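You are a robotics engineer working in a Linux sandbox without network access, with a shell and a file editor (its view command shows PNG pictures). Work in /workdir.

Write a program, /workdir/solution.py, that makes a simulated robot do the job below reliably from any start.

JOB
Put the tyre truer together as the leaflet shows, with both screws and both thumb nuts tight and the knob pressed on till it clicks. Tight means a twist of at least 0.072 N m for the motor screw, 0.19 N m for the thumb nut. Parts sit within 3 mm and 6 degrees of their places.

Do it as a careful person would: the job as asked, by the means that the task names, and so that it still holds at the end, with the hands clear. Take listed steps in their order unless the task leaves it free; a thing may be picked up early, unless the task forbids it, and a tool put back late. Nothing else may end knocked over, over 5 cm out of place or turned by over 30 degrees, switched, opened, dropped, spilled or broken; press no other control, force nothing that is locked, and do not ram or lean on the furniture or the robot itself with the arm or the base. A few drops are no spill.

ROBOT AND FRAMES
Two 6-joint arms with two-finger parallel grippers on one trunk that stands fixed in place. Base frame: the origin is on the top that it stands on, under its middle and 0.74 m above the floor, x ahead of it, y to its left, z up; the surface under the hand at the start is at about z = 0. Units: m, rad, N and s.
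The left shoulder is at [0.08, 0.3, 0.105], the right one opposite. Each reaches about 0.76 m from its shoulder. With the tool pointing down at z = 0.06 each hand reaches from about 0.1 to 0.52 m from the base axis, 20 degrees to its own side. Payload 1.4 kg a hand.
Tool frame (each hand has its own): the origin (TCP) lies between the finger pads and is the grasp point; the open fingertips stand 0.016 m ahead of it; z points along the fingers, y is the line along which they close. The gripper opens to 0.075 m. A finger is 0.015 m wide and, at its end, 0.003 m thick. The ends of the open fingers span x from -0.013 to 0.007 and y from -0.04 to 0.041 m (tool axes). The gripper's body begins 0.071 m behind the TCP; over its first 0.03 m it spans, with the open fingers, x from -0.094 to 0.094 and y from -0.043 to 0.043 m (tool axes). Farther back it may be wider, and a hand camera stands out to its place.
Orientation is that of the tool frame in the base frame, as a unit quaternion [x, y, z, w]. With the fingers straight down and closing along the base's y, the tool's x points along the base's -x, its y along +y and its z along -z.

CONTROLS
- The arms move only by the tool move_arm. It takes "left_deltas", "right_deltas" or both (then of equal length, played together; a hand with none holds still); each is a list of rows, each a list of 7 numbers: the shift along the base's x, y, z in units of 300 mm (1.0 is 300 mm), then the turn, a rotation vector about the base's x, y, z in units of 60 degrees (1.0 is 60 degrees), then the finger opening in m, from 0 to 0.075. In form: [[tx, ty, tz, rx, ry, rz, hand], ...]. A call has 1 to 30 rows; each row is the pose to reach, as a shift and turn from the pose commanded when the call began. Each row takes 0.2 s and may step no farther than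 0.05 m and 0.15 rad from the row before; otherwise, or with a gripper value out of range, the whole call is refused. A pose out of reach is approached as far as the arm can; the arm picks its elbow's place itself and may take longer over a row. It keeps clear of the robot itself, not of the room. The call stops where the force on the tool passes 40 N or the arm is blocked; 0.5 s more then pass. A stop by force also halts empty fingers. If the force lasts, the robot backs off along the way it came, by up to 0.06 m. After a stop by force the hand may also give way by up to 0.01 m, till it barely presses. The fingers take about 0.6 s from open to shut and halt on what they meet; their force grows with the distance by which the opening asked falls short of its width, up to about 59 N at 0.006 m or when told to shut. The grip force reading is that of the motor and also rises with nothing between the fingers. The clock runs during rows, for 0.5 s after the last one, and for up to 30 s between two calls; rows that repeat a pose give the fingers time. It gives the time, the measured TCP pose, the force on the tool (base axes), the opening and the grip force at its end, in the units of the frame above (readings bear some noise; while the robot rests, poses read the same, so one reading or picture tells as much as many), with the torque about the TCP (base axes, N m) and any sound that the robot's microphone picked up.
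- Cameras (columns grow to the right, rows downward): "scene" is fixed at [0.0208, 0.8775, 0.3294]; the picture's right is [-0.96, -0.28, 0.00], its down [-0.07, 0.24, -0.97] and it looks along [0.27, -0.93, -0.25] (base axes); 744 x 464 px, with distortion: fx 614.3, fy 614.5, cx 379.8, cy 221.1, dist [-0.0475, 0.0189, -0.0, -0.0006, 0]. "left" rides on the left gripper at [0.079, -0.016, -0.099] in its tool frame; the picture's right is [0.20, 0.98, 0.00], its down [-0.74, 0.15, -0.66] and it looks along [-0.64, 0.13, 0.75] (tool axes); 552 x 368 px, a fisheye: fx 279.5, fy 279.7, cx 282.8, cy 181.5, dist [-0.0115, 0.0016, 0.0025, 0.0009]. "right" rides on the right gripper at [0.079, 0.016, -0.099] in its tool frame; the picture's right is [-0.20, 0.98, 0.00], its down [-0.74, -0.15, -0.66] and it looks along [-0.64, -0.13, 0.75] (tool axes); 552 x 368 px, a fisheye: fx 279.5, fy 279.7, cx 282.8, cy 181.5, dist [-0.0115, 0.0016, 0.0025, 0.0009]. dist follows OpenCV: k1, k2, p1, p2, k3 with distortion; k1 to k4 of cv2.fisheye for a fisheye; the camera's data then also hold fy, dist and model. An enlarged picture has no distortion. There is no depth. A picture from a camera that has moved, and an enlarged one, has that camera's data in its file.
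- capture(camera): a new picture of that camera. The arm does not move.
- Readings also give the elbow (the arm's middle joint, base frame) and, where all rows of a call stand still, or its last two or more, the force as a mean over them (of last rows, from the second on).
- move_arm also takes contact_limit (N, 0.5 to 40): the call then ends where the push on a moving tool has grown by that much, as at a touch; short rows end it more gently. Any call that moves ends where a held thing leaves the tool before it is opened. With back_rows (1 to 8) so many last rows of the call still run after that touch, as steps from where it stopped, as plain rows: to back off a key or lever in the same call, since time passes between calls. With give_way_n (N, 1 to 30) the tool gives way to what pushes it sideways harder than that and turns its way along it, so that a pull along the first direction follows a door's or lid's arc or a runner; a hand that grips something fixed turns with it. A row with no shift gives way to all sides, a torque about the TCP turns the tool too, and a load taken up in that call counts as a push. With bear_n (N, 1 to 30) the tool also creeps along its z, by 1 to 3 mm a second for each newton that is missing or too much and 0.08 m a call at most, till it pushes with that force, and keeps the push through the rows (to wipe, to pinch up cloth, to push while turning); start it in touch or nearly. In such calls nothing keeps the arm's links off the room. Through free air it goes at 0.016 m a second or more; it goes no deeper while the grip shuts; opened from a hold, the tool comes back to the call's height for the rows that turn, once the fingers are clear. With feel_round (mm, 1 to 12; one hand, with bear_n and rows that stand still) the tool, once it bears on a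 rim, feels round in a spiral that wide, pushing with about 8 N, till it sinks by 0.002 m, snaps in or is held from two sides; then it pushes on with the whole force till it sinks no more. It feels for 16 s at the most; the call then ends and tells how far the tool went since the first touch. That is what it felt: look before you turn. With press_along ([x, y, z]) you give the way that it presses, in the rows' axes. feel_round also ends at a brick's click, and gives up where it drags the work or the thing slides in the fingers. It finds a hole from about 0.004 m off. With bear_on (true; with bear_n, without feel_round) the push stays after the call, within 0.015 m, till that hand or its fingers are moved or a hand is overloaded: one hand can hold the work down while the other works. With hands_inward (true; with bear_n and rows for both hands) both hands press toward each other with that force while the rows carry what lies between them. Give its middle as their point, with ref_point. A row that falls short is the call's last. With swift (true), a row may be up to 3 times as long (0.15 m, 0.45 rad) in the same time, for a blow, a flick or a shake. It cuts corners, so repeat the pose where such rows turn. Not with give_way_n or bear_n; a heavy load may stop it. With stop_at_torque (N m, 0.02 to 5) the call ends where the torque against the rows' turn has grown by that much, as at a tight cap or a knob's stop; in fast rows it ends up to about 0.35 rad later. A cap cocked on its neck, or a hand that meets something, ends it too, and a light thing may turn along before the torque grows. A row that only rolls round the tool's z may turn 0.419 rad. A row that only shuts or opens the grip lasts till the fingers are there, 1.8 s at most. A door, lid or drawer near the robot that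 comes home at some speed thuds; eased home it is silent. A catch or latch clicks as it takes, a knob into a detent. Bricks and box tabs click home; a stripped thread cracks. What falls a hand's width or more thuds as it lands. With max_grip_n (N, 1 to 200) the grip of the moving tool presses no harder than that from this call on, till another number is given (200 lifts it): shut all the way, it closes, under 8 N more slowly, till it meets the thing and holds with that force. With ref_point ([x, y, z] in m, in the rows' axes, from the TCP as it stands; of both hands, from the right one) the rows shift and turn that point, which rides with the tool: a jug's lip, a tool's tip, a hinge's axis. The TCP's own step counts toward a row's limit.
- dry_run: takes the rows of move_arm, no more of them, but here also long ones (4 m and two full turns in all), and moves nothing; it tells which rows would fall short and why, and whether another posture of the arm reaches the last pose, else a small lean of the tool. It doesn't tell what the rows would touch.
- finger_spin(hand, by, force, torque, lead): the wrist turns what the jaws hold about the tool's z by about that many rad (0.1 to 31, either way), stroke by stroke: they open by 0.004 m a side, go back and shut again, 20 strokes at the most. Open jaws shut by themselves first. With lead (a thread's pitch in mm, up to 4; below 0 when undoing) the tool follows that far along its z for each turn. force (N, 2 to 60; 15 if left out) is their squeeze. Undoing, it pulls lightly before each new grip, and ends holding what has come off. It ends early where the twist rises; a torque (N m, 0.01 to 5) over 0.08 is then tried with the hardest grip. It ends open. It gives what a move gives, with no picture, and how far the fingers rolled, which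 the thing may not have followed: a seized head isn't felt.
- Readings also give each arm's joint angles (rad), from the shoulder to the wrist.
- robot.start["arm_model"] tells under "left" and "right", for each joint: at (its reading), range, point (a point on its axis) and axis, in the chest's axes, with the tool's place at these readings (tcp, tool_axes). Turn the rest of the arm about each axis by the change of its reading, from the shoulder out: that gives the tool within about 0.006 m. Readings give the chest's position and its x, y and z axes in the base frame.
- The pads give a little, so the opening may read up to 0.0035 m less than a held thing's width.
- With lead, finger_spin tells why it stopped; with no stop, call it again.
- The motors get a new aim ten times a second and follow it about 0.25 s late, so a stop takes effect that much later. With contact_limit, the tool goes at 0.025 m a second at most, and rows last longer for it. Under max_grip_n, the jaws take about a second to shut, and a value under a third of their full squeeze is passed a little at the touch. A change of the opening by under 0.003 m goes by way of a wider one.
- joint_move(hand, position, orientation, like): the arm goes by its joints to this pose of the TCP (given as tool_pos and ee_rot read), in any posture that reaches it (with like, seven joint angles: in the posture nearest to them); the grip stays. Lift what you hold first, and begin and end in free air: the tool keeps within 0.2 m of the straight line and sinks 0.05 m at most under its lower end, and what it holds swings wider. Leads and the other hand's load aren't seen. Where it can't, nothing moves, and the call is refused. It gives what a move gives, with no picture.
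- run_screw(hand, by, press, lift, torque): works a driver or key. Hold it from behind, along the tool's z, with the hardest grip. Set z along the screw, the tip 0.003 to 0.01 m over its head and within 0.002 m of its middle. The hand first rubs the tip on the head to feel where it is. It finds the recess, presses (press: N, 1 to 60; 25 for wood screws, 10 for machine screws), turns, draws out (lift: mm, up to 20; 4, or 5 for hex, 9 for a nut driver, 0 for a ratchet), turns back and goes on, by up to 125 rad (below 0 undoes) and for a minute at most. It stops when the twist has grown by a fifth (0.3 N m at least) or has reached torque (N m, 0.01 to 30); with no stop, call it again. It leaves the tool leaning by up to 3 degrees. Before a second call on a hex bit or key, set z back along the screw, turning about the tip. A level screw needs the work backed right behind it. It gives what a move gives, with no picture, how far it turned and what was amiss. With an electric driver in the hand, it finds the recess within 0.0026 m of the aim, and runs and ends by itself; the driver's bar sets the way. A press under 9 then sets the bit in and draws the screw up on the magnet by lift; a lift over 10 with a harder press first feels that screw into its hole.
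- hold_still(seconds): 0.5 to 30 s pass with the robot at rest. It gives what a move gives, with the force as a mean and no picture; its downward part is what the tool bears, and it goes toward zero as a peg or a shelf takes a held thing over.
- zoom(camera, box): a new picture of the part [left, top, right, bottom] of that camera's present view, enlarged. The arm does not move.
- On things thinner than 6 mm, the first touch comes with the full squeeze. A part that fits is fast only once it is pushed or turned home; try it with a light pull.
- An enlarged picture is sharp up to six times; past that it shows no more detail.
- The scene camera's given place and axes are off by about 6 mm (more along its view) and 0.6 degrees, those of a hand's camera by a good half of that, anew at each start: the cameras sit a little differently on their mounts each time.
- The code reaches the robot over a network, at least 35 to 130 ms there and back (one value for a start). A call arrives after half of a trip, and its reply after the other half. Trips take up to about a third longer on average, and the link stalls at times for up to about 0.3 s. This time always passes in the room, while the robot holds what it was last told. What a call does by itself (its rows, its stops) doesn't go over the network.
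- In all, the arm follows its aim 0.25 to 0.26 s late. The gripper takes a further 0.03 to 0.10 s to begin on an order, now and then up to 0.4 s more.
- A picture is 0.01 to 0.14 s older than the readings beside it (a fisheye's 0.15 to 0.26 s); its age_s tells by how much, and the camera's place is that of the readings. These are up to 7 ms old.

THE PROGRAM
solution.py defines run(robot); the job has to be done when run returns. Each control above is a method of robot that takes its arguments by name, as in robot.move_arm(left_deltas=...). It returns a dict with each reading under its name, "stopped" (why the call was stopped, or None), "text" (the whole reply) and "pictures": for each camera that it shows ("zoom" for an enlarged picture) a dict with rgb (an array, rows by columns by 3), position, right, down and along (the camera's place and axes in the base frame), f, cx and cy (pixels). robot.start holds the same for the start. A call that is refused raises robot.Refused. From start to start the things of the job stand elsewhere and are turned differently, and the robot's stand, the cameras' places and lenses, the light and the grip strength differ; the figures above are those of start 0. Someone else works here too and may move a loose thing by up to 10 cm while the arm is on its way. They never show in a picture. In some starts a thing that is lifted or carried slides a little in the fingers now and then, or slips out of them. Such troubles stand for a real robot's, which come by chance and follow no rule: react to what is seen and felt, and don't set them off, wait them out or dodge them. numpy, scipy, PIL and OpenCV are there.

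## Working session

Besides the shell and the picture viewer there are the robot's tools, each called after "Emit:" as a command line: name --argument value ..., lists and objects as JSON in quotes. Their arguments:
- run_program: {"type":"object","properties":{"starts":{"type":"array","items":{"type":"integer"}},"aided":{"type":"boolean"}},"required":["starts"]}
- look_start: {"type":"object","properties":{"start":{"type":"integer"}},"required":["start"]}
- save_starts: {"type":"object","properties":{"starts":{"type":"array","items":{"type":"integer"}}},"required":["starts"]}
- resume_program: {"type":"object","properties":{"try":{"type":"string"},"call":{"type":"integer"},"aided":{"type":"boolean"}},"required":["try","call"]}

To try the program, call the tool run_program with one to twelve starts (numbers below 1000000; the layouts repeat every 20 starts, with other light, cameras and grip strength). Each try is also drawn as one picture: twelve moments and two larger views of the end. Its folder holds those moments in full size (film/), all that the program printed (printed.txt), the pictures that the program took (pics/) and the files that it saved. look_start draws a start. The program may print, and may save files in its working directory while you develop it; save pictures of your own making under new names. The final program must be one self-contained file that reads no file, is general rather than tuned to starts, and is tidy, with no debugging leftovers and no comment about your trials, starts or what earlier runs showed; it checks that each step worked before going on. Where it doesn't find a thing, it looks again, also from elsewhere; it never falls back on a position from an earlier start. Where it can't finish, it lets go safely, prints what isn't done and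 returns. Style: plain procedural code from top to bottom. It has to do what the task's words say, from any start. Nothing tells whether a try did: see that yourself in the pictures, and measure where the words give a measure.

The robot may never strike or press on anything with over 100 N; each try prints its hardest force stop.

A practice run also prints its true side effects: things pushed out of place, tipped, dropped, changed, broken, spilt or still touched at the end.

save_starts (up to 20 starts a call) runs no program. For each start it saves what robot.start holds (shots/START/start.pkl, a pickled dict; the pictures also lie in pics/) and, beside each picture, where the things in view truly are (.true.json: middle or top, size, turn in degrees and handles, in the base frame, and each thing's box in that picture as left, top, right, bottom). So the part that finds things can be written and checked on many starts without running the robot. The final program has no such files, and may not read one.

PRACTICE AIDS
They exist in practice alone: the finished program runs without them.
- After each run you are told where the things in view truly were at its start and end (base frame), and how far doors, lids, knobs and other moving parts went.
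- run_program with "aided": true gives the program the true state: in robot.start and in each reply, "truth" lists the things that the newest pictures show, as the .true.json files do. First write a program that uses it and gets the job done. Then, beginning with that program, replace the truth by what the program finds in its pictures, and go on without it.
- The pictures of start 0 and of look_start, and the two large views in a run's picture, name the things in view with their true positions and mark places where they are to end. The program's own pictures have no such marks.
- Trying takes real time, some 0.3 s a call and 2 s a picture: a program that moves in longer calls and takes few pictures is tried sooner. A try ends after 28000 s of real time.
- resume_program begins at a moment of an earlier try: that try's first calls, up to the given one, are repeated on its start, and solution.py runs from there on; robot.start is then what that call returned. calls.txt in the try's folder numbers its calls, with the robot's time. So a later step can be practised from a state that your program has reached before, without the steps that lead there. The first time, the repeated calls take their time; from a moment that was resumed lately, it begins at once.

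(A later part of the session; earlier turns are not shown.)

```bash
cd /workdir; cat $(ls -d runs/* | tail -1)/log.txt
```

```text
dither
(0, 0, 0) read-cmd [-0.1  0.2  0.2] true-cmd [-1.2 -1.9 -4. ] [-0.1  0.7 -0.1] F [ 1.   0.8 -0.6] 9.2
(0, 0, 0) read-cmd [ 0.2 -0.3 -0.3] true-cmd [-0.9 -2.5 -4.7] [-0.3  0.5 -0.2] F [ 1.9 -0.3  0.9] 13.6
(0, 0, 0) read-cmd [-0.1  0.8  0. ] true-cmd [-1.3 -1.  -4.3] [-0.1  0.5 -0.2] F [ 0.2 -0.3  0.4] 18.0
(0.5, 0, 0) read-cmd [ 0.1  0.3 -0.5] true-cmd [-0.5 -2.2 -4.4] [-0.   0.5 -0.2] F [0.3 0.8 0.2] 22.4
(1, 0, 0) read-cmd [-0.3 -0.6 -1. ] true-cmd [-0.9 -2.1 -5. ] [-0.1  0.5 -0. ] F [ 0.9 -0.7  0.3] 26.8
(1, 0.5, 0) read-cmd [-0.4 -0.5 -1.1] true-cmd [-0.9 -2.7 -5.2] [-0.1  0.5 -0.1] F [ 0.   0.  -0.1] 31.2
(1, 1, 0) read-cmd [-0.   0.5 -0.4] true-cmd [-0.9 -1.8 -4.4] [-0.1  0.4 -0.1] F [-3.9  1.1 -1.4] 35.6
(-1, -1, 0) read-cmd [-0.5 -0.2 -0.6] true-cmd [-1.  -2.  -4.5] [-0.1  0.5  0. ] F [-4.4  0.  -2.6] 40.1
(0, 0, 0) read-cmd [-1.1 -0.3  0. ] true-cmd [-1.7 -2.8 -4.1] [-0.2  0.7 -0.2] F [-2.  -0.2 -0.5] 44.4
(0, 0, -5) read-cmd [ 0.  -0.5  2. ] true-cmd [-1.  -2.7 -2. ] [-0.2  0.4 -0.2] F [0.8 0.1 1.1] 46.2
jone
(0, 0, 0) read-cmd [-1.   0.8  1.7] true-cmd [-1.6 -0.  -2. ] [0.2 0.5 0.4] F [-0.9  0.9  0.5] 48.8
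(0, 0, 0) read-cmd [-0.6  1.6  2.5] true-cmd [-1.6  0.6 -1.2] [0.1 0.3 0.6] F [-0.6 -0.4 -0.3] 51.4
(0, 0, 0) read-cmd [-0.   1.1  1.6] true-cmd [-0.8  0.1 -2.1] [0.2 0.2 0.3] F [ 0.5 -0.1  1.1] 54.0
(0.5, 0, 0) read-cmd [-0.3  1.1  2.6] true-cmd [-1.1 -0.  -1.4] [0.3 0.3 0.4] F [-0.3  0.5  0.1] 56.6
(1, 0, 0) read-cmd [-0.1  1.6  3. ] true-cmd [-1.1  0.9 -0.9] [0.2 0.1 0.4] F [-0.5  1.9  1. ] 59.2
(1, 0.5, 0) read-cmd [-0.4  1.3  2.3] true-cmd [-1.1  0.5 -1.5] [0.3 0.1 0.4] F [-0.1 -0.4  1.2] 61.9
(1, 1, 0) read-cmd [-0.5  2.1  2.4] true-cmd [-1.3  1.4 -1.5] [0.1 0.3 0.7] F [-0.6 -0.  -1. ] 64.5
(-1, -1, 0) read-cmd [-0.2  1.4  2.2] true-cmd [-1.   0.5 -1.6] [0.2 0.4 0.5] F [-0.5  0.4  0.5] 67.0
(0, 0, 0) read-cmd [-0.7  1.4  1.4] true-cmd [-1.5  0.6 -2.5] [0.3 0.6 0.6] F [-0.8  0.3  0. ] 69.6
(0, 0, -5) read-cmd [0.  0.9 2.8] true-cmd [-1.   0.1 -1.2] [0.2 0.3 0.5] F [0.7 0.4 1.2] 71.4
one
(0, 0, 0) read-cmd [-1.   0.7 -1.2] true-cmd [-1.8 -0.1 -5.3] [0.1 0.8 0.4] F [ 1.8  0.1 -0.9] 74.2
(0, 0, 0) read-cmd [-0.6  0.9 -1.2] true-cmd [-1.3  0.2 -5.5] [0.5 0.9 0.4] F [ 2.  -0.2  0.9] 77.0
(0, 0, 0) read-cmd [-0.2  1.8 -1. ] true-cmd [-1.   0.7 -5.3] [0.1 0.6 0.4] F [ 5.3 -0.3  1.2] 79.8
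(0.5, 0, 0) read-cmd [-0.4  1.9 -1.5] true-cmd [-1.1  0.7 -5.8] [0.2 1.  0.5] F [ 3.9 -0.1  0.9] 82.6
(1, 0, 0) read-cmd [-0.6  0.9 -1.2] true-cmd [-1.5 -0.  -5.3] [0.  0.8 0.3] F [1.6 0.3 0.7] 85.4
(1, 0.5, 0) read-cmd [-0.2  1.5 -0.8] true-cmd [-1.   0.5 -5. ] [0.2 0.6 0.4] F [3.1 0.8 0.5] 88.2
(1, 1, 0) read-cmd [-0.5  1.1 -1. ] true-cmd [-1.3 -0.  -5.2] [0.2 0.9 0.3] F [2.5 0.2 0.9] 91.0
(-1, -1, 0) read-cmd [-0.8  0.9 -1.5] true-cmd [-1.3 -0.2 -5.6] [0.2 1.1 0.4] F [ 3.1  0.7 -0.3] 93.8
(0, 0, 0) read-cmd [-0.7  0.7 -1. ] true-cmd [-1.7 -0.1 -5.2] [0.2 0.8 0.4] F [ 1.9 -0.1 -0.5] 96.6
(0, 0, -5) read-cmd [0.5 1.2 0.7] true-cmd [-0.4 -0.2 -3.2] [0.2 0.5 0.4] F [1.8 0.6 0.4] 98.4
```

```bash
cd /workdir; ls; ls src tmp runs; wc -l src/*.py
```

```text
data
pics
runs
shots
solution.py
src
start0
tmp
runs:
002_start1
003_start6
004_start6
005_start11
005_start6
006_start11
007_start0
008_start11
009_start11
010_start11

src:
__pycache__
dev0.py
dimfit.py
edge.py
kin.py
mont.py
vis.py

tmp:
a.png
b.png
fit1.py
fit2.py
fit3.py
kin0.py
m0.png
survey.py
t.py
   47 src/dev0.py
   37 src/dimfit.py
   81 src/edge.py
   54 src/kin.py
   10 src/mont.py
   69 src/vis.py
  298 total
```

```bash
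cd /workdir; cat src/kin.py src/vis.py src/edge.py src/dev0.py
```

```text
import numpy as np
from scipy.spatial.transform import Rotation as Rot
np.set_printoptions(precision=4,suppress=True,linewidth=200)
SIDE={'left':1.0,'right':-1.0}
LOW=np.array([-2.5,-1.53,0.035-np.pi/2,-1.536-np.pi/2,-1.53,-2.059])
HIGH=np.array([2.5,2.05,3.05-np.pi/2,1.536-np.pi/2,1.53,2.059])
FLIP=np.diag([-1.0,1.0,-1.0])
def rx(a):
    c,s=np.cos(a),np.sin(a);return np.array([[1,0,0],[0,c,-s],[0,s,c]])
def ry(a):
    c,s=np.cos(a),np.sin(a);return np.array([[c,0,s],[0,1,0],[-s,0,c]])
def rz(a):
    c,s=np.cos(a),np.sin(a);return np.array([[c,-s,0],[s,c,0],[0,0,1]])
def pose(R=np.eye(3),p=(0,0,0)):
    T=np.eye(4);T[:3,:3]=R;T[:3,3]=p;return T
def inv(T):
    return pose(T[:3,:3].T,-T[:3,:3].T@T[:3,3])
def rotvec(R): return Rot.from_matrix(R).as_rotvec()
def turn(v): return Rot.from_rotvec(v).as_matrix()
def angles(hand,reply):
    q=reply[hand+'_joint angles'];s=SIDE[hand]
    return np.array([-s*q[0],q[1],q[3]-np.pi/2,q[4]-np.pi/2,s*(q[5]-np.pi/2),s*q[6]])
def chain(hand,a):
    R0=rz(a[0]);p0=np.array([0.06,0.3*SIDE[hand],0.105]);p1=p0+R0[:,0]*0.02
    R1=R0@ry(a[1]);p2=p1+R1[:,2]*0.264
    R2=R1@ry(a[2]);p3=p2+R2@[0.245,0,0.06]
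    R3=R2@ry(a[3]);p4=p3-R3[:,2]*0.074
    R5=R3@rx(a[4])@rz(a[5])
    T=pose(R5@FLIP,p4+R5@[-0.044,0,-0.1665])
    return T,np.array([p0,p1,p2,p3,p4,p4]),np.array([R0[:,2],R0[:,1],R0[:,1],R0[:,1],R3[:,0],R5[:,2]])
def fk(hand,a): return chain(hand,a)[0]
def jac(hand,a):
    T,P,A=chain(hand,a)
    return np.vstack([np.cross(A,T[:3,3]-P).T,A.T])
def ik(hand,T):
    R5=T[:3,:3]@FLIP
    w=T[:3,3]-R5@[-0.044,0,-0.1665]-[0.06,0.3*SIDE[hand],0.105]
    a0=np.arctan2(w[1],w[0]);M=rz(-a0)@R5
    pitch=np.arctan2(M[0,2],M[2,2]);a4=-np.arcsin(np.clip(M[1,2],-1,1));a5=np.arctan2(M[1,0],M[1,1])
    r=np.hypot(w[0],w[1])-0.02+0.074*np.sin(pitch);z=w[2]+0.074*np.cos(pitch)
    l1,l2=0.264,np.hypot(0.245,0.06)
    c=(r*r+z*z-l1*l1-l2*l2)/(2*l1*l2)
    if abs(c)>1: return None
    bend=np.arccos(c)
    a1=np.arctan2(r,z)-np.arctan2(l2*np.sin(bend),l1+l2*c);a2=bend-np.arctan2(0.245,0.06)
    return np.array([a0,a1,a2,pitch-a1-a2,a4,a5])
def read_pose(hand,r):
    return pose(Rot.from_quat(r[hand+'_ee_rot']).as_matrix(),r[hand+'_tool_pos'])
def cam_pose(p):
    R=np.array([p['right'],p['down'],p['along']]).T
    u,_,v=np.linalg.svd(R)
    return pose(u@v,p['position'])
def down(p,yaw=0.0,lean=0.0,toward=0.0):
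    return pose(rz(toward)@ry(-lean)@rz(yaw-toward)@FLIP,p)
import cv2
from kin import *
MAT_Z=0.006
def intr(p): return np.array([[p['f'],0,p['cx']],[0,p['f'],p['cy']],[0,0,1]])
def apply(T,P): return P@T[:3,:3].T+T[:3,3]
def project(p,Pc): return Pc[...,:2]/np.maximum(Pc[...,2:],1e-3)*p['f']+[p['cx'],p['cy']]
def sample(img,uv,border=0):
    m=uv.reshape(uv.shape[0],-1,2).astype(np.float32)
    return cv2.remap(img,m[...,0],m[...,1],cv2.INTER_LINEAR,borderValue=border).reshape(uv.shape[:-1]+img.shape[2:])
def greenness(rgb):
    f=cv2.GaussianBlur(rgb.astype(np.float32),(0,0),1.0)+8
    return np.minimum(np.log(f[...,1]/f[...,0])-0.12,np.log(f[...,1]/f[...,2])-0.0)
def mat_mask(p):
    return ((greenness(p['rgb'])>0.03)&(p['rgb'][...,1]>30)).astype(np.uint8)
def top_view(p,img,T,x0,y0,nx,ny,res,z=MAT_Z):
    """Rows run along x, columns along y."""
    A=np.array([[0,res,x0],[res,0,y0],[0,0,z],[0,0,1]])
    H=intr(p)@(inv(T)@A)[:3]
    out=cv2.warpPerspective(img,H,(ny,nx),flags=cv2.INTER_LINEAR|cv2.WARP_INVERSE_MAP)
    out[H[2,0]*np.arange(ny)[None]+H[2,1]*np.arange(nx)[:,None]+H[2,2]<0.01]=0
    return out
def grid_points(p,T,reach=0.26):
    """Points on the mat's heavy lines: rays in camera axes, the axis across the line, strength."""
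    res=0.001;n=int(2*reach/res);x0,y0=T[:2,3]-reach
    g=top_view(p,np.log(p['rgb'][...,:2].astype(np.float32).mean(2)+10),T,x0,y0,n,n,res)
    ok=cv2.erode(top_view(p,mat_mask(p),T,x0,y0,n,n,res),np.ones((9,9),np.uint8),borderValue=0)>0
    rays,axes,power=[],[],[]
    for ax in (0,1):
        a,m=(g,ok) if ax==0 else (g.T.copy(),ok.T)
        s=cv2.GaussianBlur(a,(9,7),sigmaX=3,sigmaY=0.7)
        r=np.minimum(s-np.roll(s,3,0),s-np.roll(s,-3,0))
        up,dn=np.roll(s,1,0),np.roll(s,-1,0)
        peak=m&(s>up)&(s>=dn)&(r>0.012)&(r>=cv2.dilate(r*m,np.ones((27,1),np.uint8)))
        peak[:,np.arange(n)%3>0]=False
        i,j=np.nonzero(peak)
        fi=i+0.5*(up-dn)[i,j]/(up+dn-2*s)[i,j]
        ij=np.c_[fi,j] if ax==0 else np.c_[j,fi]
        rays.append(apply(inv(T),np.c_[ij*res+[x0,y0],np.full(len(i),MAT_Z)]));axes.append(np.full(len(i),ax));power.append(np.minimum(r[i,j],0.08))
    return np.vstack(rays),np.concatenate(axes),np.concatenate(power)
def nudge(T,d):
    return pose(turn(d[3:])@T[:3,:3],T[:3,3]+d[:3])
def fit_grid(p,T,origin,spread=(0.012,0.06)):
    """Camera pose from the grid; origin None leaves the grid's phase free."""
    T0=T;prior=np.diag(np.repeat(1/np.array(spread)**2,3));total=np.zeros(6)
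    for rnd in range(2):
        rays,ax,pw=grid_points(p,T)
        if len(rays)<60:return None
        k=np.arange(len(ax))
        for it,(tol,reach) in enumerate([(0.008,0.12),(0.008,0.14),(0.006,0.17),(0.005,0.2),(0.004,0.3),(0.003,0.3),(0.002,0.3),(0.001,0.3)] if rnd==0 else [(0.002,0.3),(0.001,0.3),(0.0007,0.3),(0.0005,0.3),(0.0005,0.3)]):
            v=rays@T[:3,:3].T;v=v*((MAT_Z-T[2,3])/v[:,2])[:,None];P=v+T[:3,3]
            dist=np.linalg.norm(v,axis=1);flat=np.hypot(v[:,0],v[:,1])
            w=pw/0.05*np.exp(-(flat/max(reach,np.percentile(flat,30)))**4)
            c=P[k,ax]-origin[ax]
            if rnd==0 and it==0:
                ph=np.array([np.angle(np.sum((w*np.exp(2j*np.pi*c/0.05))[ax==a]))/2/np.pi*0.05 for a in (0,1)])
                T=nudge(T,np.r_[-ph,0,0,0,0]);total[:2]-=ph;c=c-ph[ax]
            e=(c+0.025)%0.05-0.025
            n=np.eye(3)[ax];n[:,2]=-v[k,ax]/v[:,2]
            Jm=np.c_[n,np.cross(v,n)]
            sig=0.0012*(dist/0.2)*np.sqrt(1+n[:,2]**2)*(1+tol/0.002)
            w=w/(1+(e/tol)**2)**2/sig**2
            H=Jm.T@(Jm*w[:,None])
            d=-np.linalg.solve(H+prior,Jm.T@(w*e)+prior@total)
            T=nudge(T,d);total+=d
    good=np.abs(e)<0.001
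    return dict(T=T,H=H,n=[int((good&(ax==a)).sum()) for a in (0,1)],frac=float(pw[good].sum()/pw.sum()),rms=float(np.sqrt(np.mean(e[good]**2))) if good.any() else 1,shift=total)
def mount(h):
    s=SIDE[h];R=np.array([[0.2028*s,0.9792,0],[-0.7387,0.153*s,-0.6564],[-0.6428,0.1331*s,0.7544]]).T
    u,_,v=np.linalg.svd(R);return pose(u@v,[0.0792,-0.016*s,-0.0995])
from vis import *
def box(x0,x1,y0,y1,z0,z1,look=''): return dict(kind='box',lo=np.array([x0,y0,z0])/1e3,hi=np.array([x1,y1,z1])/1e3,look=look)
def rod(axis,at,a0,a1,r,r1=None,look=''):
    c=np.insert(np.array(at,float),axis,0)/1e3
    return dict(kind='rod',axis=axis,c=c,a=(a0/1e3,a1/1e3),r=(r/1e3,(r if r1 is None else r1)/1e3),look=look)
def hole(at,z,r,look='dark'): return dict(kind='hole',c=np.array([*at,z])/1e3,r=r/1e3,look=look)
def outline(s,eye,gap):
    """Edge points, tangents and whether they face the eye."""
    E=np.eye(3);P,Tn,F=[],[],[]
    def spread(length,least=2):
        n=max(least,int(length/gap+0.4137));return (np.arange(n)+0.5)/n
    if s['kind']=='box':
        b=np.array([s['lo'],s['hi']]);front=np.array([eye<b[0],eye>b[1]])
        for k in range(3):
            i,j=(k+1)%3,(k+2)%3;u=spread(b[1,k]-b[0,k],1)
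            for si in (0,1):
                for sj in (0,1):
                    p=np.zeros((len(u),3));p[:,k]=b[0,k]+u*(b[1,k]-b[0,k]);p[:,i]=b[si,i];p[:,j]=b[sj,j]
                    P.append(p);Tn.append(np.tile(E[k],(len(u),1)));F.append(np.full(len(u),front[si,i]|front[sj,j]))
    elif s['kind']=='hole':
        t=2*np.pi*spread(2*np.pi*s['r'],16);n=np.c_[np.cos(t),np.sin(t),0*t]
        P.append(s['c']+s['r']*n);Tn.append(np.cross(E[2],n));F.append(np.full(len(t),eye[2]>s['c'][2]))
    else:
        k=s['axis'];ax,e1,e2=E[k],E[(k+1)%3],E[(k+2)%3];slope=(s['r'][0]-s['r'][1])/(s['a'][1]-s['a'][0])
        for end in (0,1):
            t=2*np.pi*spread(2*np.pi*s['r'][end],16);n=np.outer(np.cos(t),e1)+np.outer(np.sin(t),e2)
            p=s['c']+s['a'][end]*ax+s['r'][end]*n
            P.append(p);Tn.append(np.cross(ax,n));F.append((((eye-p)*(n+slope*ax)).sum(1)>0)|((eye[k]-s['a'][end])*(2*end-1)>0))
        v=eye-s['c']-s['a'][0]*ax;c=(s['r'][0]-slope*v[k])/max(np.hypot(v@e1,v@e2),1e-6)
        u=spread(s['a'][1]-s['a'][0],1)[:,None]
        for sign in (-1,1):
            t=np.arctan2(v@e2,v@e1)+sign*np.arccos(np.clip(c,-1,1));n=np.cos(t)*e1+np.sin(t)*e2
            a,b=[s['c']+s['a'][end]*ax+s['r'][end]*n for end in (0,1)]
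            P.append(a+u*(b-a));Tn.append(np.tile((b-a)/np.linalg.norm(b-a),(len(u),1)));F.append(np.full(len(u),abs(c)<0.95))
    return np.vstack(P),np.vstack(Tn),np.concatenate(F)
def entry(s,eye,D,grow=0.0):
    """Where rays eye+t*D first enter the solid (inf if they miss)."""
    with np.errstate(divide='ignore',invalid='ignore'):
        if s['kind']=='box':
            a,b=(s['lo']-grow-eye)/D,(s['hi']+grow-eye)/D
            t0,t1=np.minimum(a,b).max(1),np.maximum(a,b).min(1)
        elif s['kind']=='rod':
            k=s['axis'];o=np.delete(eye-s['c'],k);d=np.delete(D,k,1)
            A=(d*d).sum(1);B=d@o;root=np.sqrt(B*B-A*(o@o-(min(s['r'])+grow)**2))
            a,b=(s['a'][0]-grow-eye[k])/D[:,k],(s['a'][1]+grow-eye[k])/D[:,k]
            t0,t1=np.maximum((-B-root)/A,np.minimum(a,b)),np.minimum((-B+root)/A,np.maximum(a,b))
        else: return np.full(len(D),np.inf)
        return np.where((t0<t1)&(t0>0),t0,np.inf)
def all_edges(model,eye,gap):
    parts=[outline(s,eye,gap) for s in model]
    idx=np.concatenate([np.full(len(q[0]),i) for i,q in enumerate(parts)])
    return np.vstack([q[0] for q in parts]),np.vstack([q[1] for q in parts]),np.concatenate([q[2] for q in parts]),idx
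def hidden(model,eye,P,grow=-0.0002):
    out=np.zeros(len(P),bool)
    for s in model: out|=entry(s,eye,P-eye,grow)<1
    return out
def profiles(img,uv,nrm,reach,width=2.0,step=0.5):
    s=np.arange(-reach,reach+step/2,step);tan=np.c_[-nrm[:,1],nrm[:,0]]
    pts=uv[:,None,None]+s[None,:,None,None]*nrm[:,None,None]+np.linspace(-width,width,3)[None,None,:,None]*tan[:,None,None]
    return s,sample(img,pts).mean(2)
def image_normals(p,Pc,Tc):
    uv=project(p,Pc);t=project(p,Pc+1e-4*Tc)-uv;t/=np.linalg.norm(t,axis=1,keepdims=True)+1e-12
    return uv,np.c_[-t[:,1],t[:,0]]
def tone(p):
    if 'tone' not in p: p['tone']=cv2.GaussianBlur(np.sqrt(p['rgb'].astype(np.float32)/255),(0,0),0.7)
    return p['tone']
def find_edges(p,uv,nrm,reach):
    s,prof=profiles(tone(p),uv,nrm,reach+1.5)
    g=np.linalg.norm(prof[:,4:]-prof[:,:-4],axis=2);s=s[2:-2]
    peak=np.zeros_like(g,bool);peak[:,1:-1]=(g[:,1:-1]>g[:,:-2])&(g[:,1:-1]>=g[:,2:])
    score=np.where(peak,np.sqrt(g)*np.exp(-0.5*(s/(0.7*reach))**2),0)
    j=np.clip(score.argmax(1),1,len(s)-2);k=np.arange(len(uv))
    a,b,c=g[k,j-1],g[k,j],g[k,j+1]
    return s[j]+0.25*np.clip((a-c)/np.minimum(a+c-2*b,-1e-6),-2,2),np.where(score.max(1)>0,b,0)
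def draw(p,model,O,C,img=None,gap=0.0007,col=(0,255,255)):
    img=p['rgb'].copy() if img is None else img
    M=inv(C)@O;eye=inv(M)[:3,3];P,Tn,F,idx=all_edges(model,eye,gap);ok=F&~hidden(model,eye,P)
    for u in project(p,apply(M,P[ok])):
        x,y=int(round(u[0])),int(round(u[1]))
        if 0<=x<img.shape[1] and 0<=y<img.shape[0]:cv2.circle(img,(x,y),1,col,-1)
    return img
import sys,pickle,time
from kin import *
class Dev:
    def __init__(s,robot):
        s.r=robot;s.last=robot.start;s.log=[]
        s.cmd={h:read_pose(h,robot.start) for h in SIDE};s.grip={h:max(0,min(0.075,robot.start[h+'_finger_gap'])) for h in SIDE}
    def rows(s,h,poses,grip=None,**kw):
        g=s.grip[h] if grip is None else grip
        C=s.cmd[h]
        rows=[[*((T[:3,3]-C[:3,3])/0.3),*(rotvec(T[:3,:3]@C[:3,:3].T)/(np.pi/3)),g] for T in poses]
        s.last=s.r.move_arm(**{h+'_deltas':[[float(x) for x in r] for r in rows]},**kw)
        s.cmd[h]=poses[-1].copy();s.grip[h]=g
        if any('out of reach' in k for k in s.last):print('SHORT');s.cmd[h]=read_pose(h,s.last)
        if s.last['stopped']:
            print('STOPPED',s.last['stopped']);s.cmd[h]=read_pose(h,s.last)
        return s.last
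    def go(s,h,T,step=0.035,rot=0.11,hold=1,grip=None,joint=True,**kw):
        a,b=ik(h,s.cmd[h]),ik(h,T)
        for n in range(1,200):
            if joint: P=[fk(h,a+(b-a)*i/n) for i in range(n+1)]
            else:
                v=rotvec(T[:3,:3]@s.cmd[h][:3,:3].T);P=[pose(turn(v*i/n)@s.cmd[h][:3,:3],s.cmd[h][:3,3]+(T[:3,3]-s.cmd[h][:3,3])*i/n) for i in range(n+1)]
            if all(np.linalg.norm(A[:3,3]-B[:3,3])<step and np.linalg.norm(rotvec(A[:3,:3]@B[:3,:3].T))<rot for A,B in zip(P,P[1:])):break
        P=P[1:]+[T]*hold
        for i in range(0,len(P),30):
            r=s.rows(h,P[i:i+30],grip,**kw)
            if r['stopped']:break
        return r
    def zoom(s,h,box,tag=''):
        r=s.r.zoom(camera=h,box=[float(x) for x in box]);p=dict(r['pictures']['zoom'])
        p.update(hand=h,tag=tag,read={k:v for k,v in s.last.items() if k not in('pictures','text','truth')},cmd=s.cmd[h].copy() if h in SIDE else None,truth=r.get('truth'))
        s.log.append(p);return p
    def box_at(s,h,p,half):
        T=read_pose(h,s.last)@inv(read_pose(h,s.r.start))@cam_pose(s.r.start['pictures'][h])
        c=(inv(T)@[*p,1])[:3];u=c[:2]/c[2];w=half/c[2]
        pts=np.array([u+[-w,0],u+[w,0],u+[0,w],u+[0,-w]]);r=np.linalg.norm(pts,axis=1,keepdims=True)
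        px=pts/r*np.arctan(r)*279.5+[282.8,181.5]
        b=[*px.min(0),*px.max(0)]
        return np.clip(b,0,[552,368,552,368])
    def save(s,name='log.pkl'): pickle.dump(s.log,open(name,'wb'))
def feasible(h,T,m=0.03):
    a=ik(h,T);return a is not None and (a>LOW+m).all() and (a<HIGH-m).all() and a[2]>-1.1
def lean_ok(h,p,yaw,extra=0):
    t=np.arctan2(p[1]-0.3*SIDE[h],p[0]-0.06)
    for l in np.arange(0,1.0,0.02):
        T=down(p,yaw,l+extra,t)
        if feasible(h,T):return T
```

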